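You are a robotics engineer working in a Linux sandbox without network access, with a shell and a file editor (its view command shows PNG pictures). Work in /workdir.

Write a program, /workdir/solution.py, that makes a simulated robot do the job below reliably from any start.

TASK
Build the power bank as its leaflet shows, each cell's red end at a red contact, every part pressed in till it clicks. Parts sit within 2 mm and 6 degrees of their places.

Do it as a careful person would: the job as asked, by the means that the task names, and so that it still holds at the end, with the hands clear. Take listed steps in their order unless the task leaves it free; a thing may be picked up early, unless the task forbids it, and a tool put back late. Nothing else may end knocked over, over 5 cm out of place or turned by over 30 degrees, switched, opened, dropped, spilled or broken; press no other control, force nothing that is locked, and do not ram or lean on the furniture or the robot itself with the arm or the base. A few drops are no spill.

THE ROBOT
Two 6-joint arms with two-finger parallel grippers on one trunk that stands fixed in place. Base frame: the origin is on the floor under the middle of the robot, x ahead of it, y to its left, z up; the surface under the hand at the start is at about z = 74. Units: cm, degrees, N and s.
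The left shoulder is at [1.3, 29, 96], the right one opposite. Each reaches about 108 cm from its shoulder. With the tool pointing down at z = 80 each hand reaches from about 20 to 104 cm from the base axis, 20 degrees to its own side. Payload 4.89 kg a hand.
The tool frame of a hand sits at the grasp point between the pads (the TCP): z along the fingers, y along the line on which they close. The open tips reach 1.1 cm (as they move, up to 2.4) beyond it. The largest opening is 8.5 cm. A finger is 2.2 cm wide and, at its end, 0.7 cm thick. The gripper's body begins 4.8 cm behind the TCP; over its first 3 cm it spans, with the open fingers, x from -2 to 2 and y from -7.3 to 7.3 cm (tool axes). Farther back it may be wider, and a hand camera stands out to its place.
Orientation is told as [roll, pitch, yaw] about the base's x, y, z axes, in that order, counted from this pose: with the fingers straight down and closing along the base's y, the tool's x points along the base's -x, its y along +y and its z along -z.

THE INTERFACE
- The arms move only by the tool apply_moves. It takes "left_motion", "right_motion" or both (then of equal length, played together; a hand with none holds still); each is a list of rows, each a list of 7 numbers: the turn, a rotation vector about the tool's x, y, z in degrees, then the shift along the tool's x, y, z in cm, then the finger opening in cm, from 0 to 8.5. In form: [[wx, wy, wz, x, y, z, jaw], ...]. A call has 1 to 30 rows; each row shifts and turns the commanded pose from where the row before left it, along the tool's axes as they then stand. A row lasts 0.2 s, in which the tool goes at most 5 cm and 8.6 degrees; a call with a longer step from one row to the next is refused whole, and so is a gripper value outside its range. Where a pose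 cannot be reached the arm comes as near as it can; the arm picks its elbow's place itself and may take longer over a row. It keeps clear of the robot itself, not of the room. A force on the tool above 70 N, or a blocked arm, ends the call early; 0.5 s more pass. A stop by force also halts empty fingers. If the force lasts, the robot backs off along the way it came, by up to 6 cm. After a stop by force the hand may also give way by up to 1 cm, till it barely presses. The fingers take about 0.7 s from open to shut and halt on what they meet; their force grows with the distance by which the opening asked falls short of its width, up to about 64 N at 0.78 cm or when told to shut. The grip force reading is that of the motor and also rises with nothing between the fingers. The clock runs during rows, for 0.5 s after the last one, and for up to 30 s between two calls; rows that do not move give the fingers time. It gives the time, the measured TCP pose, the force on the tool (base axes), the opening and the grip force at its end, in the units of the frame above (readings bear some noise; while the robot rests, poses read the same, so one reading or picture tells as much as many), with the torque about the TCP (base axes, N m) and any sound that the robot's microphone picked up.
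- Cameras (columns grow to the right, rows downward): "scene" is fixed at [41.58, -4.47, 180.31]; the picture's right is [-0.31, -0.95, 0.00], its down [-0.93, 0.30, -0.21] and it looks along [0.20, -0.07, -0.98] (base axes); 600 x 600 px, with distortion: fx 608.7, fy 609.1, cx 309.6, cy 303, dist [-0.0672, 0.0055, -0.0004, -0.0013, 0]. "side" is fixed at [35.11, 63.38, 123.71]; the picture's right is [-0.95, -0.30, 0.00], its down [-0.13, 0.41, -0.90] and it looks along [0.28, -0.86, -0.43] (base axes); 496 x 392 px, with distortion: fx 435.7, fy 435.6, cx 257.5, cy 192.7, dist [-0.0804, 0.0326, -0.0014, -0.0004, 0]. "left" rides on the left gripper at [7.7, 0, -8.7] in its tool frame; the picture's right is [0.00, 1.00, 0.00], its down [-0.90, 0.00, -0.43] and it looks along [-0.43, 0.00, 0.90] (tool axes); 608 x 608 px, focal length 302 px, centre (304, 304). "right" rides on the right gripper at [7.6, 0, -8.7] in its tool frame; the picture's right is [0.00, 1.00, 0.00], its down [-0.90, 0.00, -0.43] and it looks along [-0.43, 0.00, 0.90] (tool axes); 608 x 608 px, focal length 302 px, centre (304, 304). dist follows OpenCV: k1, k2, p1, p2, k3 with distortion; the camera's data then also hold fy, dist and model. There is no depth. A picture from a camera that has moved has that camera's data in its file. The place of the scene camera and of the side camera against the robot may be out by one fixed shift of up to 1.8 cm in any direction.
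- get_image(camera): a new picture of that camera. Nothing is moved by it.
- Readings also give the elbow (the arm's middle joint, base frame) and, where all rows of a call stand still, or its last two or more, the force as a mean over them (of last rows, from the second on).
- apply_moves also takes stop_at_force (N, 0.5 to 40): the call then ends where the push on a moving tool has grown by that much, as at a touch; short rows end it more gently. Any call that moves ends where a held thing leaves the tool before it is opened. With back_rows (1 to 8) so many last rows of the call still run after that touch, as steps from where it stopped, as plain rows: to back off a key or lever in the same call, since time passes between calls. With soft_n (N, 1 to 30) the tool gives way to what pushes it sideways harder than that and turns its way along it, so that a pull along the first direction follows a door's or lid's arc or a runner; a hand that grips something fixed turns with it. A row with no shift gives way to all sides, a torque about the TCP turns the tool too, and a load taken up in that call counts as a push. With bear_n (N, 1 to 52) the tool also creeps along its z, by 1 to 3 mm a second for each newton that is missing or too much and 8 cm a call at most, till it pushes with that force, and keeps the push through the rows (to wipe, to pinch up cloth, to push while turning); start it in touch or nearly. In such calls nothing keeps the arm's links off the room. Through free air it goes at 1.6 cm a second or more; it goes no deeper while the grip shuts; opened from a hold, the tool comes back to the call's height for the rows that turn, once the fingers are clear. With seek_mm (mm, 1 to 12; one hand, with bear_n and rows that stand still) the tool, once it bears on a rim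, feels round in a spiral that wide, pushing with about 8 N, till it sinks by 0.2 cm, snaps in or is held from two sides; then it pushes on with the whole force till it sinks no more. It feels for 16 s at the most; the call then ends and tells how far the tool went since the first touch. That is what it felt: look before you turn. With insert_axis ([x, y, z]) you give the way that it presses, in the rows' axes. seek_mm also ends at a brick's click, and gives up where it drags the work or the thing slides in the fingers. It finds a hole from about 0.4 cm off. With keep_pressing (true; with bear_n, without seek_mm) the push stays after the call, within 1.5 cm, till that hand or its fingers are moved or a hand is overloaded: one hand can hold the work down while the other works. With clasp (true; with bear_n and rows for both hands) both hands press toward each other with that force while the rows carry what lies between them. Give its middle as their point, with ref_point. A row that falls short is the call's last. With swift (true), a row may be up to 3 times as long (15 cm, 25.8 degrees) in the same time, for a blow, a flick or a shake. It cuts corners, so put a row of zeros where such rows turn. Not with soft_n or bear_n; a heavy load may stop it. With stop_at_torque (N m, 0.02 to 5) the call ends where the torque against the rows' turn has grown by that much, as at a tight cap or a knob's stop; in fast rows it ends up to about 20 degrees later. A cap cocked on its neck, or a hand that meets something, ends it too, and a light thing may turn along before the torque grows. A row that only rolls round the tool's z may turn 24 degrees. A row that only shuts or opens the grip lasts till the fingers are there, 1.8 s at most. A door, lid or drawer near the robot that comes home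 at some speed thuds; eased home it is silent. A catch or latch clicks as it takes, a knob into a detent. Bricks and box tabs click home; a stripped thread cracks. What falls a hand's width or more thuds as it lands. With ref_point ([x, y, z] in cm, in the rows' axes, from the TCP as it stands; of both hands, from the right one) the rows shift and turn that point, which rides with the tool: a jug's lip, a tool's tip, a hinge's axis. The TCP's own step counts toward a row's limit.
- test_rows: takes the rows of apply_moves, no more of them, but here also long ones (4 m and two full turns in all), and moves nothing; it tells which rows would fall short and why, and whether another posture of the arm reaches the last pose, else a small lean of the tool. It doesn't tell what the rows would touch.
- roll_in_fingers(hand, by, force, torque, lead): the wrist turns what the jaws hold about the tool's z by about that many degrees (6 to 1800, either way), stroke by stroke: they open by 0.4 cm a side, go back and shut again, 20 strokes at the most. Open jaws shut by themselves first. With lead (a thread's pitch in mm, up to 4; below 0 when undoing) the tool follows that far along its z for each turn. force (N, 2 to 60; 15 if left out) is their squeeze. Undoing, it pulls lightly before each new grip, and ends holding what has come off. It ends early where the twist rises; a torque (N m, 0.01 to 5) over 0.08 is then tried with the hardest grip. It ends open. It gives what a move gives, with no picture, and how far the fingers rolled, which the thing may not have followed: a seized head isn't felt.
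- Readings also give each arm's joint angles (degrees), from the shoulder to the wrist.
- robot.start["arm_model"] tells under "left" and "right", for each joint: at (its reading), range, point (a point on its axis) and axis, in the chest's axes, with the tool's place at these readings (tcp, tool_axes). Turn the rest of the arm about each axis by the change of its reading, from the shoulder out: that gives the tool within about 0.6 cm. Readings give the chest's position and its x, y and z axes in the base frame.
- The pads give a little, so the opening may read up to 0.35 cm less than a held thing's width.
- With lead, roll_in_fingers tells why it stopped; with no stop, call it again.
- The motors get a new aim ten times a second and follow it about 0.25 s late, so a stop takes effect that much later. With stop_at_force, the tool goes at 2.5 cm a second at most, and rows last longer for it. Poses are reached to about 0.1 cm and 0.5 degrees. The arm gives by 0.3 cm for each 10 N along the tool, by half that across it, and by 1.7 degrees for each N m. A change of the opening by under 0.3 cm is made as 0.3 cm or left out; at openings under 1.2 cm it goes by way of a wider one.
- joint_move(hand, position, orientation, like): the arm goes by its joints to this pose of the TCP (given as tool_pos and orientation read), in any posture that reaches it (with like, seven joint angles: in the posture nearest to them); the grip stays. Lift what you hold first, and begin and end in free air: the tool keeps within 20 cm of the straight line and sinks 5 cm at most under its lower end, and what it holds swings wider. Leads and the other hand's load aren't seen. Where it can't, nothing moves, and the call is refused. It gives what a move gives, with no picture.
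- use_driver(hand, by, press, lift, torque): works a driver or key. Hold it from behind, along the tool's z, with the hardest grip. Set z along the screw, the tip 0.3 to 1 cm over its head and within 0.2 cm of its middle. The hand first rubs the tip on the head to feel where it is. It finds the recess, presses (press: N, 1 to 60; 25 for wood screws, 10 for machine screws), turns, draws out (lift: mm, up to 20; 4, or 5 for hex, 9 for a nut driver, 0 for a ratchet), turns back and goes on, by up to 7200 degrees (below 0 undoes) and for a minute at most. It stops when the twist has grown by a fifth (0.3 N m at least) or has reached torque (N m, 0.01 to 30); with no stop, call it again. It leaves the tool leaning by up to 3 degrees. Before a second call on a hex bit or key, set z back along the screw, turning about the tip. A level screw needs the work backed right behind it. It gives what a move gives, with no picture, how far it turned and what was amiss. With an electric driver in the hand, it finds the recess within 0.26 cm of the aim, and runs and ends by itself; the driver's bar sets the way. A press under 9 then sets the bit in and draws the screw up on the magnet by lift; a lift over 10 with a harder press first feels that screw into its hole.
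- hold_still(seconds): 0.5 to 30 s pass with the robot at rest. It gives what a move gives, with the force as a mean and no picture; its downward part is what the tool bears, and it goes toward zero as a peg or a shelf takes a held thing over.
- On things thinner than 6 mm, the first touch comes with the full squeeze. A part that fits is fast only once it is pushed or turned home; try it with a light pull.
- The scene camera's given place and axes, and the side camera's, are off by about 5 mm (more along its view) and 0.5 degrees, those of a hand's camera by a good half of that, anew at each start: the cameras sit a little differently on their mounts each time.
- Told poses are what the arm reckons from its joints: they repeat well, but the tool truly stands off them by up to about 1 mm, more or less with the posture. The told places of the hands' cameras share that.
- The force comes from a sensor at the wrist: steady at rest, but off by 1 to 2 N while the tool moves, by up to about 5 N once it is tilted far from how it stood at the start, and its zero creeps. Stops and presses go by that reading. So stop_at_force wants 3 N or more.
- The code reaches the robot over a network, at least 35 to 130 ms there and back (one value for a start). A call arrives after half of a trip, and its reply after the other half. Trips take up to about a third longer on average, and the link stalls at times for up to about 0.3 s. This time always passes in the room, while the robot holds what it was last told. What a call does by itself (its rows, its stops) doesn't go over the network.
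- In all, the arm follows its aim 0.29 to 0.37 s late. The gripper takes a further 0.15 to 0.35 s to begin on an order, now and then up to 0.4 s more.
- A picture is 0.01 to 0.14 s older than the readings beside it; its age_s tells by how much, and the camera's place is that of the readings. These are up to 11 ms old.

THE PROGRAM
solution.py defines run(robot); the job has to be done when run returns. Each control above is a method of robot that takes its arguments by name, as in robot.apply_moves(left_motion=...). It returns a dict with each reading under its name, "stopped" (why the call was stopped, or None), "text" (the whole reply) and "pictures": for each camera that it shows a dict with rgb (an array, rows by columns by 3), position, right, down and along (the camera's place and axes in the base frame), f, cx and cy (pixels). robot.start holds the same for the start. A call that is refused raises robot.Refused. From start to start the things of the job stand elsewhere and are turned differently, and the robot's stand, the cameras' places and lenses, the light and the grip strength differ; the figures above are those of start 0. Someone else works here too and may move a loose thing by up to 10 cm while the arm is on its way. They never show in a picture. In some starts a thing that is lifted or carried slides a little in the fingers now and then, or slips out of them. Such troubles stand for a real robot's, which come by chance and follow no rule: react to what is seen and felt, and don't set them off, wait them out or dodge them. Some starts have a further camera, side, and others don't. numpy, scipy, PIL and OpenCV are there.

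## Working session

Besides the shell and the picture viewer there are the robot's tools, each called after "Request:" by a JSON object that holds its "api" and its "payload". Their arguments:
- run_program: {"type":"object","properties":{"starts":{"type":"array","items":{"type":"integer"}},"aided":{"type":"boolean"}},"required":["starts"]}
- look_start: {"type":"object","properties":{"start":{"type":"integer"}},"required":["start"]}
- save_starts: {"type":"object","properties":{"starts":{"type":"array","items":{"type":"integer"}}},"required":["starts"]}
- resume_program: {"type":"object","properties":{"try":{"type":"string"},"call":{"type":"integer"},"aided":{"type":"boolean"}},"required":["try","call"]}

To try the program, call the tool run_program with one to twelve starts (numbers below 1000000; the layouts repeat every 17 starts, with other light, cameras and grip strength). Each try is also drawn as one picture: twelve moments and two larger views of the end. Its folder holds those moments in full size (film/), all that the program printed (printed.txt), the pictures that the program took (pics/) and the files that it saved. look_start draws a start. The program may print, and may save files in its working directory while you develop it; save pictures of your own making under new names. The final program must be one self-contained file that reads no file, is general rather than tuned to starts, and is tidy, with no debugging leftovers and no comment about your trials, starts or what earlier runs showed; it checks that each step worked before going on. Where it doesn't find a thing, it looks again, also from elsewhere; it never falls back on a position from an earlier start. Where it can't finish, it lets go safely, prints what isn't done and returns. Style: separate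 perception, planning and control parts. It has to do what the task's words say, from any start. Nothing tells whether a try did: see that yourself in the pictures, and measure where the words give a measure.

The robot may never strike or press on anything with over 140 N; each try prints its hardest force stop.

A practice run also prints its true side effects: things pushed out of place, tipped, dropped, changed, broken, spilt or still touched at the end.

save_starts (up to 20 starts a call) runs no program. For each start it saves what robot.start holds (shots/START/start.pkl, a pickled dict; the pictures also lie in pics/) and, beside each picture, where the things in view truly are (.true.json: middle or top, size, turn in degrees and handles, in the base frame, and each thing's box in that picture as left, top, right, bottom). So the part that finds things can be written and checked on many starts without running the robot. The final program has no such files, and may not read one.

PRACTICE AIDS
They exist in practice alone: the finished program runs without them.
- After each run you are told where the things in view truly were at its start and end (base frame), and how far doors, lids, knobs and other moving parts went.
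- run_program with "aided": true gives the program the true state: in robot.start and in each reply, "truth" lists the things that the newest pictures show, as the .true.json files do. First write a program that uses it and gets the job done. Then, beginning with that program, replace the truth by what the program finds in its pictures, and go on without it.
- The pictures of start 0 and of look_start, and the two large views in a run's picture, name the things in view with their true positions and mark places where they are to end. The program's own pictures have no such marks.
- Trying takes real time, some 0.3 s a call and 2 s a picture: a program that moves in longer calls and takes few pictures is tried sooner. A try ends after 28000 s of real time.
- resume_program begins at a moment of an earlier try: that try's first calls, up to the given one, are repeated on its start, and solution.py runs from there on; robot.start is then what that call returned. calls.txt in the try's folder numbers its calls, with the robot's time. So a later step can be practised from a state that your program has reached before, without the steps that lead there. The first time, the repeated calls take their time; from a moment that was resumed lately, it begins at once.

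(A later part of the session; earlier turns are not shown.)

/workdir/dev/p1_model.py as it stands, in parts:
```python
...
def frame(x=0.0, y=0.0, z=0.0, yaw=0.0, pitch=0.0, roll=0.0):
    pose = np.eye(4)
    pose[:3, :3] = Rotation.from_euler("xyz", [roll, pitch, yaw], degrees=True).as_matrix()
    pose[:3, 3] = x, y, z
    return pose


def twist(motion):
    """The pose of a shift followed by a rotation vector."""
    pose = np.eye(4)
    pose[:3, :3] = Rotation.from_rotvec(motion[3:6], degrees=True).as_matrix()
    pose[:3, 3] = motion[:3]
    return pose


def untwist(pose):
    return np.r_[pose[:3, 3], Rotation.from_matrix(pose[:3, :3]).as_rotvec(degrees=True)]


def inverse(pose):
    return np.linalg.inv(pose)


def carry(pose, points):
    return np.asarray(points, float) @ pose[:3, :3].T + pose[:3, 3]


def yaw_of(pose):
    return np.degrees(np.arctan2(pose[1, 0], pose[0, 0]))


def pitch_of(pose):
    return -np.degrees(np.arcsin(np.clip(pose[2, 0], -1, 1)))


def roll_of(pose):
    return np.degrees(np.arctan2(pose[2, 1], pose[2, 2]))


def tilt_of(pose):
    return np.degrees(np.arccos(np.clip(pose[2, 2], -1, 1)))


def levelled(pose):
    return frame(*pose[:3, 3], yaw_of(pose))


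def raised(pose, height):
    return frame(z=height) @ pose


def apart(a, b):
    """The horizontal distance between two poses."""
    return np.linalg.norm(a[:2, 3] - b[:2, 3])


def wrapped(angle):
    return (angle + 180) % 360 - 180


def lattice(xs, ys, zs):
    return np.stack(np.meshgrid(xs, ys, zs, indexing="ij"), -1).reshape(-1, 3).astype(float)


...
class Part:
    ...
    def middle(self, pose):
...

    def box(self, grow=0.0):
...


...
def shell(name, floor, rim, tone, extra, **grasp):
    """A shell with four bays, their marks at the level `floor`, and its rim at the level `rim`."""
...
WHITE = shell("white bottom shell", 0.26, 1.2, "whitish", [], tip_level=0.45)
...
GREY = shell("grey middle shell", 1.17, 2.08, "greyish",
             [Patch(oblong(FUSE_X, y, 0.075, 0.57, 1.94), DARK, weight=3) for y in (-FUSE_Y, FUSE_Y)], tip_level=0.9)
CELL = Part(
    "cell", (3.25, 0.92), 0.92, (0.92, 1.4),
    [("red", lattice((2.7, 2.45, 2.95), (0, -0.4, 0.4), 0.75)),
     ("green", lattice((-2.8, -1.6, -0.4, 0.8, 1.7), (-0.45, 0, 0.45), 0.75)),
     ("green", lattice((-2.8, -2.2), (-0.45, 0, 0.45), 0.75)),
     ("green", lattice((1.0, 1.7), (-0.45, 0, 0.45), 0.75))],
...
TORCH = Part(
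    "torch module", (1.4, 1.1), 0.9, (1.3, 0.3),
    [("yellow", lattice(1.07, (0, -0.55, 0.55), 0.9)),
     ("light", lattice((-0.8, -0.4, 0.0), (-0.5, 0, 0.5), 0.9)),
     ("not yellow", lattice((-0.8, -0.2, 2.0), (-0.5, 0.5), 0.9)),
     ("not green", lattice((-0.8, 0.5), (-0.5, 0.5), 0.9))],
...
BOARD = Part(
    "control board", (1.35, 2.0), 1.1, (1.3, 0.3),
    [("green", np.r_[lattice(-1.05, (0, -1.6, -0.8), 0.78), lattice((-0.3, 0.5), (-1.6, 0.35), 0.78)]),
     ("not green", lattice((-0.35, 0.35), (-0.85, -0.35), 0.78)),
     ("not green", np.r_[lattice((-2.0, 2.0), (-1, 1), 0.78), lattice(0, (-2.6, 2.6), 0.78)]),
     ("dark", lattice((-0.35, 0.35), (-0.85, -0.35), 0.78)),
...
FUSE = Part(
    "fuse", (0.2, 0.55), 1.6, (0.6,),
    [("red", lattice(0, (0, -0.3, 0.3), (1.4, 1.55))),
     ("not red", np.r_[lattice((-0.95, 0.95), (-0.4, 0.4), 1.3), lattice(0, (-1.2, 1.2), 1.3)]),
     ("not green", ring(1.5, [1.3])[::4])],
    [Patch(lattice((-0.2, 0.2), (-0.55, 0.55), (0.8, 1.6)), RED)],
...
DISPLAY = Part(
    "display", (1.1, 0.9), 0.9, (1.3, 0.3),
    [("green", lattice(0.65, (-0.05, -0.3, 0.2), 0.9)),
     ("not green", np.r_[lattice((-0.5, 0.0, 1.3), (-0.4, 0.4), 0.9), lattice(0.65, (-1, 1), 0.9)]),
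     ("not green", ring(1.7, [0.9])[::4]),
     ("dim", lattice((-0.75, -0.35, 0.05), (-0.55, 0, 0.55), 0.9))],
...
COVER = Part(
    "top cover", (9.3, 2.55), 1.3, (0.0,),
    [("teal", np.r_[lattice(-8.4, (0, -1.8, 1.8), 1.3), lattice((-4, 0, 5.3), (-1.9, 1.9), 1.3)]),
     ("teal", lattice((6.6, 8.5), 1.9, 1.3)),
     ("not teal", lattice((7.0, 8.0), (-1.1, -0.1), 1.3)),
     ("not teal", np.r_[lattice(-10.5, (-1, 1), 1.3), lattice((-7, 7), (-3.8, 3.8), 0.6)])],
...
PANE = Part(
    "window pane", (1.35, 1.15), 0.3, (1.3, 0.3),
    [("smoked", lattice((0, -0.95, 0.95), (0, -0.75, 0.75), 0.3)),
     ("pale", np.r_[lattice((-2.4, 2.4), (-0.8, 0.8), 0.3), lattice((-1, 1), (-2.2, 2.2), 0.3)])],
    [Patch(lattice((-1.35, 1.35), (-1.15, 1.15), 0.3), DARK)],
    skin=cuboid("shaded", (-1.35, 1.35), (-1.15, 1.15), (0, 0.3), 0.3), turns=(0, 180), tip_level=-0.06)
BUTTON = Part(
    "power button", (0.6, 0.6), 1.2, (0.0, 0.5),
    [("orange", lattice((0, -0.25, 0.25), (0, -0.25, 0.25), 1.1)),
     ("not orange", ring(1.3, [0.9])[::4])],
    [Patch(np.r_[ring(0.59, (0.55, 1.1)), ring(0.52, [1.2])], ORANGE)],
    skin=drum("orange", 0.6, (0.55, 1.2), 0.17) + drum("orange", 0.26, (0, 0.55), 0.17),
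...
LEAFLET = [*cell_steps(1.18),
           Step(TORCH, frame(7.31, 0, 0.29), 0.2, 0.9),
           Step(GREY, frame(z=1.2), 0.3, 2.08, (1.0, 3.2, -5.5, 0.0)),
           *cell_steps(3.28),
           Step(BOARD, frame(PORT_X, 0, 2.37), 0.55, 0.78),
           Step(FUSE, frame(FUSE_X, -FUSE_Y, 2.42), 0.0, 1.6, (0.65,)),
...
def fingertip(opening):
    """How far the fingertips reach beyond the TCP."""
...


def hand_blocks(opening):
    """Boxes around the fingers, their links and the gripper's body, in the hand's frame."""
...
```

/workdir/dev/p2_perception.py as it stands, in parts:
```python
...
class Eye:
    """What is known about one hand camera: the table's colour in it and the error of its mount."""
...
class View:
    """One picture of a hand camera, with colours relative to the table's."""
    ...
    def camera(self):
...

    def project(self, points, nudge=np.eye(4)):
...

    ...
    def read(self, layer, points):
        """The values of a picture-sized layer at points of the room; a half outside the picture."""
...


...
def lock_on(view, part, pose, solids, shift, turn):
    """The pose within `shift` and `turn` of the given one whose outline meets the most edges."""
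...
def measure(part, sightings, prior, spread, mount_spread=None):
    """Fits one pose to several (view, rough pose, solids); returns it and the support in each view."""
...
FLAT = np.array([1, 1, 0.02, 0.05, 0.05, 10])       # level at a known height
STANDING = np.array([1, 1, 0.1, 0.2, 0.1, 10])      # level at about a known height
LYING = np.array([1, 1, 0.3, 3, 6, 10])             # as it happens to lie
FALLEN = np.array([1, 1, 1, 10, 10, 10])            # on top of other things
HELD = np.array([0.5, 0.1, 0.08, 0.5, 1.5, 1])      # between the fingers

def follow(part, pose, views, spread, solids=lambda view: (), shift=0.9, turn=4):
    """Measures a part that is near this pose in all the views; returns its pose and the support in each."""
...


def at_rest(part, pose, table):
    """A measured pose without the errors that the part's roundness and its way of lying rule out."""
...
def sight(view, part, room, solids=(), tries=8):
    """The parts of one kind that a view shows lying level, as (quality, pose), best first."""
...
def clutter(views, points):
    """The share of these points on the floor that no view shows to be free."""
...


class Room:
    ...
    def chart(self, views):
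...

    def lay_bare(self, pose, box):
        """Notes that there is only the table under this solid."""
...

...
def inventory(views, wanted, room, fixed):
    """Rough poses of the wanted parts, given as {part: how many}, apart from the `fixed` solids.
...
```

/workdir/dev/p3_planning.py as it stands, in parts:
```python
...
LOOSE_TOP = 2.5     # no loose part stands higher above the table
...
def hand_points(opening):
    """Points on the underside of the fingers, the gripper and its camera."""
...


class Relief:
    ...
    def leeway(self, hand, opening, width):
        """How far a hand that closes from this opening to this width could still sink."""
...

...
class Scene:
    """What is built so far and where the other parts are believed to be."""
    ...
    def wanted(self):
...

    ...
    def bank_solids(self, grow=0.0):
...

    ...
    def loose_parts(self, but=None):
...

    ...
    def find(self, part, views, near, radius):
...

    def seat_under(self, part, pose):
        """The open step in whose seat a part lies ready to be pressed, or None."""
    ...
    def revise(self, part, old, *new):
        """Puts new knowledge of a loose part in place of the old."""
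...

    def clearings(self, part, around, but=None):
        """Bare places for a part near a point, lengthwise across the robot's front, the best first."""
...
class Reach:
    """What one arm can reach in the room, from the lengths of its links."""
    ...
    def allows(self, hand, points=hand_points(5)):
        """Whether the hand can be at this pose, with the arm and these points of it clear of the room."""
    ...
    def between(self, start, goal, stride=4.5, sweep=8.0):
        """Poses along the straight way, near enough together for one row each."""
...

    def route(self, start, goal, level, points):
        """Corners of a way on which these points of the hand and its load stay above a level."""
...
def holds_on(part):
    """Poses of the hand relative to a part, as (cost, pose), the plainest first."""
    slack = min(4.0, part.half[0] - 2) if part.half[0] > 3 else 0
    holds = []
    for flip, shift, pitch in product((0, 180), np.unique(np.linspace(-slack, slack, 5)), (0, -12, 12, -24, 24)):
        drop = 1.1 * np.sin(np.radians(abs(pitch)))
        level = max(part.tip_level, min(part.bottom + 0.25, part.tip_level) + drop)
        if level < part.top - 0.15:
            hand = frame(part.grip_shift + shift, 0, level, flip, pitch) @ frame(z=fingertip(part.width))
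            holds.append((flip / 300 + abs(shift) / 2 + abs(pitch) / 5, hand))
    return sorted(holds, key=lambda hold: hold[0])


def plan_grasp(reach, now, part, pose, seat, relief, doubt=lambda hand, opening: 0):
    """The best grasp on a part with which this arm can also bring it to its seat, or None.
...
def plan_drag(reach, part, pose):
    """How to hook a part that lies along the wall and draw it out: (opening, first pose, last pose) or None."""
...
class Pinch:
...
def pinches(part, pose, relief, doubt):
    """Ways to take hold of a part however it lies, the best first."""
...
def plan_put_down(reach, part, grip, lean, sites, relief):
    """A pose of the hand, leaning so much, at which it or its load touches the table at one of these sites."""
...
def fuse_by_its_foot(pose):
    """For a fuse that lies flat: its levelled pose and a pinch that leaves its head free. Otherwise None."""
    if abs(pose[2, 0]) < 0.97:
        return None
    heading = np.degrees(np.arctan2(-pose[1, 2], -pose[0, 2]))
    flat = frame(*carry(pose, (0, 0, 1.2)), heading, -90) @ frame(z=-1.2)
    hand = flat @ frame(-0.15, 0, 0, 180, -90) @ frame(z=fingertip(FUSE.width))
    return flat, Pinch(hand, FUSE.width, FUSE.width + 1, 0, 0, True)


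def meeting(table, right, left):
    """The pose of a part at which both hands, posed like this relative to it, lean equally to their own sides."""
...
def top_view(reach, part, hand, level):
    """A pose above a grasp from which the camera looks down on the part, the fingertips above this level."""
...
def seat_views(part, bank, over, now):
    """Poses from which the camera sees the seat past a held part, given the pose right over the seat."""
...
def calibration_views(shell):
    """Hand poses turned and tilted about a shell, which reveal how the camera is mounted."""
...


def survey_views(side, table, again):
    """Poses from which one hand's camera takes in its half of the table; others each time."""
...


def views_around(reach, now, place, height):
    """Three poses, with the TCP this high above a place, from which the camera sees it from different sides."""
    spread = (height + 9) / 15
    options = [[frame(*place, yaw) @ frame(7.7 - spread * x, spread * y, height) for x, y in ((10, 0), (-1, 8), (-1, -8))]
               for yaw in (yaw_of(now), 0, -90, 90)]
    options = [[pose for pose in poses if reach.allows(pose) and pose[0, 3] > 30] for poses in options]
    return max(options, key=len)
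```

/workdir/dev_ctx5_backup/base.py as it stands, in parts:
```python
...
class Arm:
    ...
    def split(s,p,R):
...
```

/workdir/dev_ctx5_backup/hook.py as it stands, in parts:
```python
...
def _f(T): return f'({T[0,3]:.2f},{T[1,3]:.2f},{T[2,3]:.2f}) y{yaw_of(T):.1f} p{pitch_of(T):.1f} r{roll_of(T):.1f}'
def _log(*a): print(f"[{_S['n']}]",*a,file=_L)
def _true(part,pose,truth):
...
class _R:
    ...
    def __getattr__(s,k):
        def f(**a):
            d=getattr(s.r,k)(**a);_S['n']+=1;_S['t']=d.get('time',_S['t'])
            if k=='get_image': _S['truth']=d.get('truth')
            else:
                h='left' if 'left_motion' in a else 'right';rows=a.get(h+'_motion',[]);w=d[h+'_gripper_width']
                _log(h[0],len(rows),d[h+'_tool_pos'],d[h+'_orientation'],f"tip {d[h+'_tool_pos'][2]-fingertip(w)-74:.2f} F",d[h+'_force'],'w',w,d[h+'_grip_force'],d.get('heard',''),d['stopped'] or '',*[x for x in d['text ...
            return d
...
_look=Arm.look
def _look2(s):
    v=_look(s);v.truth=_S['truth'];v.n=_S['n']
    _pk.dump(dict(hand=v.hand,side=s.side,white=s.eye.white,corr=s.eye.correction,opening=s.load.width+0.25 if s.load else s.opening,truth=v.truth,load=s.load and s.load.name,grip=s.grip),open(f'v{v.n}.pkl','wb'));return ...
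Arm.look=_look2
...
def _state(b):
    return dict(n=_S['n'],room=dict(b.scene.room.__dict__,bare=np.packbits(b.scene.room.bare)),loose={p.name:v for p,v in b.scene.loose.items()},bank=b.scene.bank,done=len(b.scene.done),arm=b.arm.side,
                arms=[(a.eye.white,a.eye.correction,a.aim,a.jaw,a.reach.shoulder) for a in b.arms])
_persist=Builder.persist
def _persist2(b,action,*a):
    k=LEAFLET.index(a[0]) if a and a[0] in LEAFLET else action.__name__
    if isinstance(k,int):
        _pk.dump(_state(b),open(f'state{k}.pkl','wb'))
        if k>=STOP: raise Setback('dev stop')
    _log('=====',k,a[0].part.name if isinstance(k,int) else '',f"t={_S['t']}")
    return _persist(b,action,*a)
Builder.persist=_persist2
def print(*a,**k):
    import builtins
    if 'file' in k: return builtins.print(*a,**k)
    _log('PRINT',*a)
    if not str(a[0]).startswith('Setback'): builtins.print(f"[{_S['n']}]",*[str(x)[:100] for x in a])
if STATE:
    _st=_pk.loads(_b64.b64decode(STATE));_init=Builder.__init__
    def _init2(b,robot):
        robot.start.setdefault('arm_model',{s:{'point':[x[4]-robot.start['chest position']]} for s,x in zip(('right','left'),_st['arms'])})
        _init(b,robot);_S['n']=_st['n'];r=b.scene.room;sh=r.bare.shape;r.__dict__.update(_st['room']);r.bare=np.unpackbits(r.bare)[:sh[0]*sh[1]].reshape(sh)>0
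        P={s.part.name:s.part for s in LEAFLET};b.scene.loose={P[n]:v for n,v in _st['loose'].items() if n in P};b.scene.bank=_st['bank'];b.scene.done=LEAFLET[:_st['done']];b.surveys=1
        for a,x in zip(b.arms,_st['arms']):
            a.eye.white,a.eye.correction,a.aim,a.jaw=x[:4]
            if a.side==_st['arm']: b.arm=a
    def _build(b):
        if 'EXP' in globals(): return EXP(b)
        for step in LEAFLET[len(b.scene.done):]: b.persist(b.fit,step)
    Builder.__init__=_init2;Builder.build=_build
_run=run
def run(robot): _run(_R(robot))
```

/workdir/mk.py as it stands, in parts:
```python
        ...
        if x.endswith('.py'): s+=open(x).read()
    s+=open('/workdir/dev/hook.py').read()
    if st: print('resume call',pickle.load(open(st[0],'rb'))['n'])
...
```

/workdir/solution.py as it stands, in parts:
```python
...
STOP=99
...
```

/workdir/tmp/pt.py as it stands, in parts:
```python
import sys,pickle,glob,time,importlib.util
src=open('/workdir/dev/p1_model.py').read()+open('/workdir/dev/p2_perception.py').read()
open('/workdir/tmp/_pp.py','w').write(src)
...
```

```bash
cd /workdir; python3 - <<'E'
def sub(f,a,b):
    s=open(f).read();assert a in s,(f,a);open(f,'w').write(s.replace(a,b,1))
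sub('dev/p3_planning.py','''    """Poses of the hand relative to a part, as (cost, pose), the plainest first."""
    slack = min(4.0, part.half[0] - 2) if part.half[0] > 3 else 0
    holds = []
    for flip, shift, pitch in product((0, 180), np.unique(np.linspace(-slack, slack, 5)), (0, -12, 12, -24, 24)):''','''    """Poses of the hand relative to a part with which it can be seated, as (cost, pose), the plainest first."""
    shifts = (0, -2, 2, -4, 4) if part.half[0] > 5 else (0,)
    holds = []
    for flip, shift, pitch in product((0, 180), shifts, (0,) if part is CELL else (0, -12, 12, -24, 24)):''')
E
cat > dev/p4_control.py <<'E'


# ====================================================================== Control

class Setback(Exception):
    """Something did not go as meant; the step may be tried again."""


class Arm:
    """One arm with its gripper and camera."""
    TOOL_AXES = np.array([-1, 1, -1])

    def __init__(self, robot, side, room):
        self.robot, self.side, self.room = robot, side, room
        self.reach, self.eye = Reach(robot.start, side, room), Eye()
        self.load = self.grip = None        # the held part and its pose in the hand
        self.gap = 0.0                      # the opening as it read when the part was taken
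        self.clicked = False
        self.note(robot.start)
        self.aim, self.jaw = self.pose, min(8.5, self.opening)

    def note(self, reply):
        roll, pitch, yaw = reply[f"{self.side}_orientation"]
        self.pose = frame(*reply[f"{self.side}_tool_pos"], yaw, pitch, roll)
        self.opening, self.squeeze = reply[f"{self.side}_gripper_width"], reply[f"{self.side}_grip_force"]
        self.force = np.array(reply[f"{self.side}_force"])
        self.listen(reply)

    def listen(self, reply):
        self.clicked |= "snap" in str(reply.get("heard"))

    @property
    def has_lost(self):
        return self.load and (self.squeeze < 3 or abs(self.opening - self.gap) > 0.35)

    def play(self, poses, **options):
        """Leads the hand through these poses, one row each."""
        for first in range(0, len(poses), 30):
            chunk = [self.aim, *poses[first:first + 30]]
            motions = [untwist(inverse(before) @ after) for before, after in zip(chunk, chunk[1:])]
            rows = [np.r_[motion[3:] * self.TOOL_AXES, motion[:3] * self.TOOL_AXES, self.jaw].tolist()
                    for motion in motions]
            reply = self.robot.apply_moves(**{f"{self.side}_motion": rows}, **options)
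            self.note(reply)
            self.aim = self.pose if reply["stopped"] else chunk[-1]
            if reply["stopped"]:
                raise Setback(f"the {self.side} arm stopped: {reply['stopped']}")

    def move(self, *corners, stride=4.5, **options):
        """Moves along straight lines through free air and comes to rest."""
        poses = [self.aim]
        for corner in corners:
            if np.abs(corner - poses[-1]).max() > 1e-3:
                poses += self.reach.between(poses[-1], corner, stride)
        self.play([*poses[1:], corners[-1]], **options)
        lag = untwist(inverse(self.aim) @ self.pose)
        miss = np.linalg.norm(lag[:3])
        self.aim = self.aim @ twist(lag * (1 if miss > 0.15 else 0.2))
        if miss > 1:
            raise Setback(f"the {self.side} arm fell short of its way")
        if self.has_lost:
            raise Setback(f"the {self.load.name} has left the fingers")

    def travel(self, goal, level):
        """Goes to a pose with the fingers and the load above this level on the way."""
        points = hand_points(self.jaw)
        if self.load:
            points = np.r_[points, carry(self.grip, lattice(*self.load.box().T))]
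        self.move(*self.reach.route(self.aim, goal, level, points), stride=3.0 if self.load else 4.5)

    def settle(self, goal, tolerance):
        """Moves to a pose; joints that stick short of it are freed by a small sway."""
        self.move(goal)
        for turn in range(8):
            if apart(self.pose, goal) < tolerance:
                return
            sway = frame(0.15 * np.cos(2.4 * turn), 0.15 * np.sin(2.4 * turn), 0.15) @ goal
            self.move(sway, goal)

    def bear_down(self, goal, limit, stride=0.3, up=np.array([0, 0, 1])):
        """Sinks toward a pose in short steps until it is there, something clicks or it pushes with this force.

        Returns how far above the pose it has stopped.
        """
        idle, clicked = self.force, self.clicked
        for _ in range(30):
            way = (goal - self.pose)[:3, 3]
            height, force = -way @ up, (self.force - idle) @ up
            if height < 0.05 or force > limit or self.clicked != clicked:
                break
            drift = (way + height * up) * (0.7 if force > 4 else 0)
            self.play([frame(*drift - min(stride, height) * up) @ self.aim])
        return (self.pose - goal)[:3, 3] @ up

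    def set_jaw(self, opening):
        self.jaw = float(np.clip(opening, 0, 8.5))
        self.play([self.aim] * 3)

    def seize(self, part, pose, hand, width, grazes, doubt=0.4):
        """Brings the open fingers to a pose at a part and shuts them on this width, which may be off by `doubt`."""
        self.move(hand @ frame(z=0.9), hand @ frame(z=0.45 * grazes), stop_at_force=8)
        if grazes and self.bear_down(hand @ frame(z=-0.15), 2.5, 0.15, hand[:3, 2]) > 0.5:
            raise Setback(f"something is in the way of the fingers at the {part.name}")
        self.set_jaw(width - part.squeeze)
        while self.squeeze < 8 and self.jaw > max(0, width - doubt - 0.1):
            self.set_jaw(self.jaw - 0.35)
        if self.squeeze < 4 or abs(self.opening - width + 0.1) > min(doubt, max(0.45, width - 0.3)):
            raise Setback(f"the fingers did not close on the {part.name}")
        x, _, z = carry(inverse(self.pose), hand[:3, 3])
        self.load, self.grip, self.gap = part, frame(x, 0, z) @ inverse(hand) @ pose, self.opening

    def let_go(self, play=0.4):
        """Opens the fingers a little; returns where the part was."""
        pose, self.load, self.grip = self.pose @ self.grip, None, None
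        self.set_jaw(self.gap + 0.003 * self.squeeze + play)
        return pose

    def look(self):
        reply = self.robot.get_image(camera=self.side)
        self.listen(reply)
        load = [(self.pose @ self.grip, self.load.box(0.15))] if self.load else []
        opening = self.gap + 0.25 if self.load else self.opening
        return View(reply["pictures"][self.side], self.eye, self.pose, opening, self.room.table, load)


class Builder:
    """Works through the leaflet."""
    ATTEMPTS, FULL_PRESS = 12, 50
    SITE, SIDING = (45, -10), (54, -10)     # about where the bank is built and where parts are laid aside

    def __init__(self, robot):
        self.scene = Scene()
        self.arms = [Arm(robot, side, self.scene.room) for side in ("right", "left")]
        self.arm = self.arms[0]
        self.surveys = 0
        self.begin(None)

    def begin(self, step):
        self.step = step
        self.tried = []                     # poses of the hand at which it failed to get the part
        self.presses = 0                    # how often the part was pressed in vain
        for arm in self.arms:
            arm.clicked = False

    def build(self):
        self.persist(self.lay_out_shell)
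        for arm in self.arms:
            self.persist(self.calibrate, arm)
        while len(self.scene.done) < len(LEAFLET):
            self.begin(next(step for step in LEAFLET if step not in self.scene.done))
            self.persist(self.fit)

    def persist(self, action, *arguments):
        for _ in range(self.ATTEMPTS):
            try:
                return action(*arguments)
            except Setback as setback:
                print(f"Setback: {setback}")
                self.recover()
        raise Setback("too many setbacks")

    @property
    def headroom(self):
        """The level above which a hand and its load are clear of everything on the table."""
        scene = self.scene
        return scene.room.table + max(LOOSE_TOP, scene.height()) + (0.7 if scene.stray is None else 3.5)

    @property
    def clicked(self):
        return any(arm.clicked for arm in self.arms)

    @property
    def by_turn(self):
        """The arms, the working one first."""
        return sorted(self.arms, key=lambda arm: arm is not self.arm)

    def use(self, arm):
        if arm is not self.arm:
            self.park(self.arm)
            self.arm = arm

    def park(self, arm):
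        arm.travel(arm.reach.park, self.headroom + 5)

    # ------------------------------------------------------------ finding

    def survey(self):
        """Looks over the whole table with both hands and lists the loose parts."""
        scene, views = self.scene, []
        for arm in self.by_turn:
            for pose in survey_views(arm.side, scene.room.table, self.surveys):
                arm.travel(pose, self.headroom + 5)
                views.append(arm.look())
            self.park(arm)
        if not self.surveys:
            scene.room.chart(views)
        self.surveys += 1
        if scene.bank is not None:
            self.spot_bank(views)
        found = inventory(views, scene.wanted(), scene.room, scene.bank_solids(0.5))
        scene.loose = {part: [pose for _, pose in results] for part, results in found.items()}
        for part, pose in scene.loose_parts():
            if part.half[0] > 5:
                scene.room.lay_bare(pose, part.box(1.5))

    def spot_bank(self, views):
        host, place = self.scene.host()
        results = [result for view in views for result in sight(view, host, self.scene.room, view.load, 3)]
        quality, pose = max(results, key=lambda result: result[0], default=(0, None))
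        if quality > 0.3:
            self.scene.bank = levelled(pose) @ inverse(place)
        return quality > 0.3

    def find_bank(self):
        """Looks for the bank around where it was; from higher up if the hand is empty."""
        arm, bank = self.arm, self.scene.bank
        for x, y in ((3, 0), (3, 8), (3, -8), (12, 6), (-6, -6)):
            if arm.load:
                pose = frame(*carry(bank, (x, y, 0))[:2] - arm.pose[:2, 3]) @ arm.pose
            else:
                pose = bank @ frame(x, y, 20)
            if arm.reach.allows(pose):
                arm.travel(pose, self.headroom)
                if self.spot_bank([arm.look()]):
                    return
        raise Setback("the bank is not to be seen")

    def measure_bank(self, views, solids=(), shifts=(0.3, 1.0), least=0.63):
        """Measures the bank in these views; tells whether they show it about where it was."""
        host, place = self.scene.host()
        fits = [follow(host, self.scene.bank @ place, views, STANDING, lambda view: [*view.load, *solids], shift, 4 * shift)
                for shift in shifts]
        pose, support = max(fits, key=lambda fit: np.mean(fit[1]))
        if min(support) > least:
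            self.scene.bank = levelled(pose) @ inverse(place)
        return min(support) > least

    def calibrate(self, arm):
        """Finds how a hand's camera is mounted, from views of the bottom shell."""
        self.use(arm)
        self.find_bank()
        poses, views = calibration_views(self.scene.bank), []
        for pose in filter(arm.reach.allows, poses):
            arm.travel(pose, self.headroom)
            views.append(arm.look())
        sightings = [(view, lock_on(view, WHITE, self.scene.bank, (), 1.0, 4), ()) for view in views]
        pose, support = measure(WHITE, sightings, self.scene.bank, STANDING, [0.3] * 3 + [0.4] * 3)
        if min(support) < 0.6:
            arm.eye.correction = np.eye(4)
            raise Setback("the views of the bottom shell disagree")
        self.scene.bank = levelled(pose)

    # ------------------------------------------------------------ taking

    def take(self, part, seat):
        """Gets a part of this kind into a hand, ready for this seat, unless it is found lying in a seat."""
        scene = self.scene
        searches = [None, *search_places(scene.room.table, self.arm.pose), None]
        for _ in range(30):
            if scene.stray is not None:
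                if self.retrieve(part, seat):
                    return
            elif self.arm.load:
                return
            elif scene.loose.get(part):
                self.pick(part, seat)
            elif not searches:
                break
            else:
                scene.stray = searches.pop(0)
                if scene.stray is None:
                    self.survey()
        raise Setback(f"no {part.name} is to be had")

    def pick(self, part, seat):
        """Goes for the loose part, with the arm and the grasp, that makes the least work."""
        scene, options = self.scene, []
        for rough in scene.loose[part][:scene.wanted()[part]]:
            relief = scene.relief(but=rough)
            grasps = [(arm, plan_grasp(arm.reach, arm.pose, part, rough, seat, relief)) for arm in self.arms]
            options += [(grasp.cost + (arm is not self.arm) + apart(rough, seat) / 8, arm, rough, grasp)
                        for arm, grasp in grasps if grasp]
        if options:
            _, arm, rough, grasp = min(options, key=lambda option: option[0])
            self.use(arm)
            arm.jaw = grasp.opening
            sighting = self.inspect(part, rough, grasp.pose @ grasp.hand)
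            if sighting:
                self.approach(part, *sighting, seat)
        elif scene.loose[part][0][1, 3] < scene.room.wall + 22:
            self.draw_from_wall(part)
        else:
            scene.stray = scene.loose[part].pop(0)

    def inspect(self, part, rough, hand):
        """Looks down on a loose part and notes where it is; returns the view and its pose, or None."""
        scene, arm = self.scene, self.arm
        level = max(rough[2, 3] + part.top, scene.room.table + LOOSE_TOP) + 1.5
        if scene.bank is not None and apart(rough, scene.bank) < 22:
            level = max(level, self.headroom + 0.5)
        pose = top_view(arm.reach, part, hand, level)
        for rise in (0, 10):
            arm.travel(raised(pose, rise), self.headroom + 1)
            view = arm.look()
            results = [(quality - apart(found, rough) / 20, found)
                       for quality, found in sight(view, part, scene.room, scene.bank_solids(0.3)) if quality > 0.3]
            if results:
                found = max(results, key=lambda result: result[0])[1]
                scene.revise(part, rough, found)
                turn = wrapped((yaw_of(found) - yaw_of(rough)) * len(part.turns)) / len(part.turns)
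                return (view, found) if not rise and apart(found, rough) < 2 and abs(turn) < 25 else None
        scene.revise(part, rough)
        return None

    def approach(self, part, first_view, rough, seat):
        """Measures a loose part from just above it and takes it if it is still there."""
        scene, arm = self.scene, self.arm
        grasp = plan_grasp(arm.reach, arm.pose, part, rough, seat, scene.relief(but=rough))
        if not grasp:
            return
        arm.jaw = grasp.opening
        arm.travel(raised(grasp.pose @ grasp.hand, part.top - part.tip_level + 1.6), arm.pose[2, 3] - 3)
        pose, support = follow(part, grasp.pose, [first_view, arm.look()], LYING, turn=3)
        pose = scene.stray = at_rest(part, pose, scene.room.table)
        scene.revise(part, rough)
        if min(support) > 0.4 and tilt_of(pose) < 8:
            self.lift(part, pose, pose @ grasp.hand, part.width, grasp.grazes or part is PANE and pose[2, 3] < scene.room.table + 0.8)
            scene.stray = None

    def lift(self, part, pose, hand, width, grazes, doubt=0.4):
        self.tried.append(hand)
        self.arm.seize(part, pose, hand, width, grazes, doubt)
        self.arm.move(raised(hand, 1.5), stride=0.8)
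        self.tried.pop()

    def draw_from_wall(self, part):
        """Pulls a part that lies too near the wall for any grasp out into the open."""
        scene, arm = self.scene, self.arms[0]
        self.use(arm)
        rough = scene.loose[part][0]
        plan = plan_drag(arm.reach, part, rough)
        if not plan:
            scene.revise(part, rough)
            return
        arm.jaw = 8
        arm.travel(raised(plan[1], 12), self.headroom + 2)
        pose, (support,) = follow(part, rough, [arm.look()], FLAT, shift=1.5, turn=6)
        plan = plan_drag(arm.reach, part, pose)
        if support < 0.4 or not plan:
            scene.revise(part, rough)
            return
        arm.jaw, hook, drawn = plan
        arm.move(raised(hook, 4))
        arm.move(hook, stop_at_force=10)
        arm.move(drawn, stride=0.7)
        arm.move(frame(y=-1, z=6) @ drawn)
        scene.revise(part, rough, frame(y=apart(hook, drawn) - 1) @ pose)

    def measure_load(self, view):
        """Measures where the held part sits between the fingers."""
        arm = self.arm
        if arm.load is not PANE:
            pose, (support,) = follow(arm.load, view.hand @ arm.grip, [view], HELD, shift=0.6, turn=0)
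            if support < 0.4:
                self.scene.stray = pose
                raise Setback(f"the {arm.load.name} is not where it was in the fingers")
            arm.grip = inverse(view.hand) @ pose
            view.load = [(pose, arm.load.box(0.15))]

    # ------------------------------------------------------------ getting back a stray part

    def retrieve(self, part, seat):
        """Takes the stray part for its seat, or else lays it down more handily; tells whether it lies in a seat."""
        scene = self.scene
        if self.arm.load:
            self.lay_aside(0)
        pose, views = self.examine(part)
        scene.stray = pose
        if pose is None:
            return False
        step = scene.seat_under(part, pose)
        if step and self.presses % 2 == 0:
            self.step = step
            return True
        self.presses += self.presses % 2

        def doubt(hand, opening):
            tips = carry(hand, lattice(np.linspace(-1, 1, 5), np.outer((-1, 1), opening / 2 + np.array([0.1, 0.6])).ravel(),
                                       -fingertip(opening)))
            low = tips[:, 2].min() < scene.room.table + 1.5
            tips[:, 2] = scene.room.table + 0.3
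            repeats = sum(apart(hand, old) < 0.6 and abs(hand[:3, 1] @ old[:3, 1]) > 0.95 for old in self.tried)
            return 4 * repeats + (10 * clutter(views, tips) if low else 0)

        relief = scene.relief()
        if not (self.take_as_it_lies(part, pose, seat, relief, doubt) or part is FUSE and self.hand_over(pose, relief, doubt)
                or self.turn_over(part, pose, relief, doubt)):
            scene.stray = None
            scene.revise(part, None, pose)
            raise Setback(f"the fingers can't get at the {part.name}")
        return False

    def examine(self, part):
        """Looks for the stray part, from high up and then from near; returns its pose and the views, or Nones."""
        scene = self.scene
        near = [*scene.stray[:2, 3], scene.room.table + 1]
        views = self.look_around(near, 16)
        if scene.bank is not None and apart(scene.stray, scene.bank) < 15:
            self.measure_bank(views, least=0.45)
        for _, rough in scene.find(part, views, near, 12)[:4] if views else []:
            views = self.look_around(part.middle(rough), 7 if part.half[0] < 5 else 11)
            for quality, pose in scene.find(part, views, part.middle(rough), 2)[:1] if views else []:
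                if quality > 0.25:
                    return pose, views
        return None, None

    def look_around(self, place, height):
        """Views of a place from several sides, or none if it is out of reach."""
        height = max(height, self.headroom + 1.5 - place[2])
        arm, poses = max(((arm, views_around(arm.reach, arm.pose, place, height)) for arm in self.by_turn),
                         key=lambda option: len(option[1]))
        views = []
        for pose in poses if len(poses) > 1 else []:
            self.use(arm)
            arm.jaw = 8.5
            arm.travel(pose, self.headroom)
            views.append(arm.look())
        return views

    def come_over(self, arm, hand, opening):
        self.use(arm)
        arm.jaw = opening
        arm.travel(hand @ frame(z=3), self.headroom)

    def take_as_it_lies(self, part, pose, seat, relief, doubt):
        for arm in self.by_turn if tilt_of(pose) < (6 if part is FUSE else 28) else []:
            grasp = plan_grasp(arm.reach, arm.pose, part, pose, seat, relief, doubt)
            if grasp and grasp.cost < 4.5:
                self.come_over(arm, grasp.pose @ grasp.hand, grasp.opening)
                self.lift(part, grasp.pose, grasp.pose @ grasp.hand, part.width, grasp.grazes or part is PANE)
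                self.scene.stray = None
                return True
        return False

    def turn_over(self, part, pose, relief, doubt):
        """Pinches a part as it lies and lays it in the open, as nearly upright as the hand can lean."""
        for pinch, arm in product(pinches(part, pose, relief, doubt), self.by_turn):
            if all(arm.reach.allows(pinch.hand @ frame(z=back)) for back in (0, 6)):
                self.come_over(arm, pinch.hand, pinch.opening)
                self.lift(part, pose, pinch.hand, pinch.width, pinch.grazes, 1.2)
                self.lay_aside(pinch.lean)
                return True
        return False

    def hand_over(self, pose, relief, doubt):
        """Takes a fuse that lies flat by its foot and gives it to the other hand, which takes its head."""
        flat, hand = fuse_by_its_foot(pose)
        giver = next((arm for arm in self.by_turn if arm.reach.allows(hand)), None)
        opening = FUSE.width + 1
        if abs(pose[2, 0]) < 0.97 or not giver or relief.leeway(hand, opening, FUSE.width) < -0.2 or doubt(hand, opening) > 1:
            return False
        self.come_over(giver, hand, opening)
        self.lift(FUSE, flat, hand, FUSE.width, True)
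        taker, (_, hold) = self.by_turn[1], holds_on(FUSE)[0]
        place = meeting(self.scene.room.table, *(hold if arm is taker else inverse(giver.grip) for arm in self.arms))
        giver.travel(place @ inverse(giver.grip), self.headroom)
        pose, views, taker.jaw = giver.pose @ giver.grip, [], opening
        for side in (-4, 4):
            taker.travel(pose @ hold @ frame(0, side, 4.5), self.headroom)
            views.append(taker.look())
        fingers = [(giver.pose, box) for box in hand_blocks(FUSE.width)]
        pose, support = follow(FUSE, pose, views, HANDED, lambda view: fingers, 0.5, 0)
        if min(support) < 0.4:
            raise Setback("the fuse is not where it should be in the other hand")
        taker.move(pose @ hold @ frame(z=2.5))
        taker.seize(FUSE, pose, pose @ hold @ frame(z=0.1), FUSE.width, True)
        self.arm, self.scene.stray = taker, None
        giver.let_go(1.0)
        giver.move(giver.aim @ frame(z=4), stride=1.0)
        self.park(giver)
        return True

    def lay_aside(self, lean):
        scene, arm = self.scene, self.arm
        sites, relief = scene.clearings(arm.load, self.SIDING), scene.relief()
        goals = (plan_put_down(arm.reach, arm.load, arm.grip, pitch, sites, relief) for pitch in (lean, lean / 2, 0))
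        goal = next((goal for goal in goals if goal is not None), None)
        if goal is None:
            raise Setback(f"there is no room to lay down the {arm.load.name}")
        self.put_down(goal)

    def put_down(self, goal):
        """Lowers the load by touch from above this pose of the hand; it is then the stray part."""
        arm = self.arm
        arm.travel(raised(goal, 0.9), self.headroom)
        arm.bear_down(raised(goal, -0.6), 2.5, 0.2)
        self.scene.stray = arm.let_go(1.0)
        arm.move(raised(arm.aim @ frame(z=2), 0.5), raised(arm.aim @ frame(z=3), 2), stride=1.5)

    # ------------------------------------------------------------ setting and pressing

    def lay_out_shell(self):
        """Moves the bottom shell to the building site."""
        scene = self.scene
        if not self.surveys:
            self.survey()
        site = scene.clearings(WHITE, self.SITE, but=next(iter(scene.loose.get(WHITE, [])), None))[0]
        self.take(WHITE, site)
        self.arm.travel(raised(site @ inverse(self.arm.grip), 0.9), self.headroom)
        self.arm.bear_down(raised(site @ inverse(self.arm.grip), -0.4), 3, 0.2)
        pose = self.arm.let_go(1.0)
        scene.bank = frame(*pose[:2, 3], scene.room.table, yaw_of(pose))
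        self.arm.move(raised(self.arm.aim, 3))

    def fit(self):
        """Takes the step's part, sets it into its seat, presses it home and checks it; goes on from any of these."""
        if self.step in self.scene.done:
            return
        if not self.clicked:
            self.take(self.step.part, self.scene.seat(self.step))
        if self.arm.load:
            self.set_in(self.step, self.line_up(self.step))
        if not self.clicked:
            self.press_home(self.step)
        self.check_seated(self.step)

    def line_up(self, step):
        """Measures the seat and the held part; returns the hand's pose with the part in its seat."""
        scene, arm, part = self.scene, self.arm, step.part
        hover = self.headroom - 0.25 - scene.room.table - step.seat[2, 3] - part.bottom
        if part.half[0] < 3:
            hover -= max(0, LOOSE_TOP - scene.height())
        for _ in range(5):
            over = raised(scene.seat(step) @ inverse(arm.grip), hover)
            views = []
            for pose in seat_views(part, scene.bank, over, arm.pose):
                arm.travel(pose, self.headroom - 0.25)
                views.append(arm.look())
                self.measure_load(views[-1])
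            if self.measure_bank(views):
                goal = scene.seat(step) @ inverse(arm.grip)
                if apart(goal, over) < (0.5 if part.half[0] < 3 else 1.5):
                    arm.move(raised(goal, hover), stride=3.0)
                    return goal
            elif not self.spot_bank(views):
                self.find_bank()
        scene.stray = arm.pose @ arm.grip
        raise Setback(f"the seat of the {part.name} is not to be seen")

    def set_in(self, step, goal):
        """Lowers the held part into its seat and lets go of it."""
        arm = self.arm
        lower = {CELL: self.slide_in_cell, FUSE: self.push_in_fuse}.get(step.part, self.lower_part)
        if not lower(step, goal):
            arm.move(raised(goal, step.release + 1.5), stride=1.0)
            raise Setback(f"the {step.part.name} does not enter its seat")
        self.scene.stray = arm.let_go()
        arm.move(raised(goal, step.release + 2.5), stride=1.0)

    def lower_part(self, step, goal):
        self.arm.settle(raised(goal, step.release + 0.45), 0.05)
        return self.arm.bear_down(raised(goal, step.release), 5, 0.25) < 0.3

    def slide_in_cell(self, step, goal):
        """Dips the red end into the bay and feels for the contact there, which moves the bank a little."""
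        scene, arm = self.scene, self.arm
        short, pushed, centred = (scene.seat(step) @ frame(x, 0, step.release, 0, 7) @ inverse(arm.grip) for x in (-0.2, 0.45, 0.21))
        arm.move(raised(short, 1.0), raised(short, 0.5))
        if arm.bear_down(short, 5, 0.25) > 0.25:
            return False
        arm.move(pushed, stride=0.25)
        arm.move(frame(*(centred - pushed)[:2, 3]) @ frame(*(arm.pose - arm.aim)[:2, 3]) @ arm.aim)
        scene.bank = scene.bank @ frame(0.2)
        return True

    def push_in_fuse(self, step, goal):
        """Aims once more from just above the slot and pushes the fuse in while holding it."""
        arm = self.arm
        arm.move(raised(goal, 1.0))
        view = arm.look()
        self.measure_load(view)
        self.measure_bank([view], shifts=(0.15,), least=0.5)
        goal = self.scene.seat(step) @ inverse(arm.grip)
        arm.settle(raised(goal, 0.85), 0.02)
        return arm.bear_down(raised(goal, -0.1), 38, 0.25) < 0.5 or arm.clicked

    def press_home(self, step):
        """Checks how the part lies in its seat and presses it with the shut fingers till it clicks."""
        scene, arm, part = self.scene, self.arm, step.part
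        tips = self.facing(scene.seat(step)) @ frame(z=step.face + fingertip(0))
        if apart(arm.pose, tips) > 1:
            arm.jaw = part.width + 0.5
            arm.travel(raised(tips, 2.5), self.headroom)
        for turn, spot_x in enumerate(step.spots * (1 if len(step.spots) > 1 else 2)):
            view = arm.look()
            pose, (support,) = follow(part, raised(scene.seat(step), 0.5 * step.release), [view], LYING / 3)
            if part.half[0] < 5:
                self.measure_bank([view], [(pose, part.box(0.1))], (0.4,))
            if part is not PANE and (support < 0.35 or apart(pose, scene.seat(step)) > 0.45):
                break
            tips = self.facing(scene.seat(step) @ frame(spot_x, 0, step.face + fingertip(0)))
            arm.jaw = 0
            arm.move(raised(tips, 2.5), raised(tips, 2.5))
            arm.set_jaw(0)
            arm.move(raised(tips, 0.6 * step.release + 0.15))
            limit = 28 if part is CELL and turn + self.presses == 0 else self.FULL_PRESS
            height = arm.bear_down(raised(tips, -0.5), limit) - 0.5
            arm.move(raised(tips, 2.5), stride=1.5)
            if arm.clicked and height < 0.2:
                return
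            if self.presses > 2 and height < 0.05:
                print(f"The {part.name} is pressed down to its depth, but no click was heard.")
                return
            arm.set_jaw(part.width + 0.5)
        self.presses += 1
        raise Setback(f"the {part.name} has not clicked in")

    def facing(self, pose):
        """This pose of the hand or its half turn, whichever is nearer."""
        return min((pose, pose @ frame(yaw=180)), key=lambda hand: abs(wrapped(yaw_of(hand) - yaw_of(self.arm.pose))))

    def check_seated(self, step):
        """Looks down on a part that has clicked and on the bank, which the press may have shifted."""
        scene, arm, part = self.scene, self.arm, step.part
        scene.done.append(step)
        scene.stray, arm.jaw = None, 3
        arm.travel(top_view(arm.reach, part, self.facing(scene.seat(step)), self.headroom + 0.5), self.headroom)
        view = arm.look()
        if self.measure_bank([view]) and part is not PANE:
            pose, _ = follow(part, scene.seat(step), [view], FLAT, shift=0.4)
            if apart(pose, scene.seat(step)) > 0.2:
                print(f"The {part.name} has clicked but seems {10 * apart(pose, scene.seat(step)):.0f} mm off its place.")

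    # ------------------------------------------------------------ getting clear

    def recover(self):
        """Lifts the hands clear and parks the idle one; the working one keeps what it still holds."""
        for arm in self.by_turn[::-1]:
            try:
                arm.play([arm.aim] * 2)
                if arm.load and (arm.has_lost or arm.clicked or arm is not self.arm):
                    pose = arm.let_go(0.4 if arm.clicked else 1.0)
                    self.scene.stray = pose if arm is self.arm else self.scene.stray
                elif not arm.load and arm.squeeze > 4 and arm.opening > 0.05:
                    arm.set_jaw(arm.opening + 0.8)
                back = arm.pose @ frame(z=2.5)
                arm.move(back, raised(back, max(0, self.headroom + 2.5 - back[2, 3])), stride=1.5)
                if arm is not self.arm:
                    self.park(arm)
            except Setback as setback:
                print(f"Setback: {setback}")

    def finish(self):
        """Puts down what is still held and takes the hands away."""
        if self.arm.load:
            self.persist(lambda: self.arm.load and self.lay_aside(0))
        self.arm.jaw = 8.5
        self.park(self.arm)


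def run(robot):
    builder = Builder(robot)
    try:
        builder.build()
    except (Setback, robot.Refused) as reason:
        print(f"Giving up: {reason}")
    try:
        builder.finish()
    except (Setback, robot.Refused) as reason:
        print(f"The hands may not be clear: {reason}")
    missing = [step.part.name for step in LEAFLET if step not in builder.scene.done]
    print("Not fitted: " + ", ".join(missing) if missing else "The power bank is built; every part clicked in.")
E
python3 - <<'E'
def sub(f,a,b):
    s=open(f).read();assert a in s,(f,a);open(f,'w').write(s.replace(a,b,1))
f='/workdir/dev/p3_planning.py'
sub(f,'''    """For a fuse that lies flat: its levelled pose and a pinch that leaves its head free. Otherwise None."""
    if abs(pose[2, 0]) < 0.97:
        return None
''','''    """The pose of a fuse that lies about flat, made quite flat, and a pose of the hand that leaves its head free."""
''')
sub(f,'''    hand = flat @ frame(-0.15, 0, 0, 180, -90) @ frame(z=fingertip(FUSE.width))
    return flat, Pinch(hand, FUSE.width, FUSE.width + 1, 0, 0, True)''','''    return flat, flat @ frame(-0.15, 0, 0, 180, -90) @ frame(z=fingertip(FUSE.width))''')
sub(f,'''def views_around(''','''def search_places(table, now):
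    """Places all over the table around which a lost part is looked for, the nearest first."""
    return sorted((frame(x, y, table) for x in (42, 59, 76) for y in (-36, -18, 0, 18)), key=lambda place: apart(place, now))


def views_around(''')
sub('/workdir/dev/p2_perception.py','''HELD = np''','''HANDED = np.array([0.3, 0.3, 0.3, 1, 1, 1])         # in the other hand
HELD = np''')
f='/workdir/dev/hook.py'
sub(f,"def _look2(s):\n    v=_look(s);","def _look2(s):\n    v=_look(s);pic=_S['pic'];")
sub(f,"opening=s.load.width+0.25 if s.load else s.opening,","opening=s.gap+0.25 if s.load else s.opening,png=cv2.imencode('.png',pic['rgb'][...,::-1])[1].tobytes(),cam={k:x for k,x in pic.items() if k!='rgb'},")
sub(f,"if k=='get_image': _S['truth']=d.get('truth')","if k=='get_image':\n                _S['truth']=d.get('truth');_S['pic']=d['pictures'][a['camera']]\n                if d.get('heard'): _log('heard',d['heard'])")
sub(f,'''            d=getattr(s.r,k)(**a);''','''            drop=False
            if k=='apply_moves' and _S.get('drop') is not None and _S['b'].arm.load and _S['b'].arm.side+'_motion' in a:
                arm=_S['b'].arm;key=arm.side+'_motion';rows=a[key];n=int(_S['drop']);_S['drop']-=len(rows)+2
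                if n<len(rows):
                    n=max(n,0);a[key]=[r[:6]+[r[6] if i<n else min(8.5,arm.gap+0.9)] for i,r in enumerate(rows[:n+2])]+[[0]*6+[min(8.5,arm.gap+0.9)]]*(len(rows)<29);drop=True;_S['drop']=None;_log('INJECT',arm.load.name)
            d=getattr(s.r,k)(**a)
            if drop: d['stopped']='the held thing left the tool (injected)'
            ''')
s=open(f).read()
a=s.index('_persist=Builder.persist');b=s.index('def print(')
s=s[:a]+'''_persist=Builder.persist
def _persist2(b,action,*a):
    _S['b']=b;k=LEAFLET.index(b.step) if action.__name__=='fit' else action.__name__
    if isinstance(k,int):
        _pk.dump(_state(b),open(f'state{k}.pkl','wb'))
        if k>=STOP: raise Setback('dev stop')
    _S['k']=k;_S['left']=_S.get('inject',lambda k:0)(k)
    _log('=====',k,b.step.part.name if isinstance(k,int) else '',f"t={_S['t']}")
    return _persist(b,action,*a)
Builder.persist=_persist2
_S['inject']=globals().get('INJECT',lambda k:0)
_take=Builder.take
def _take2(b,part,seat):
    _S['b']=b;_S['drop']=None;_take(b,part,seat)
    if _S.get('left') and b.arm.load:
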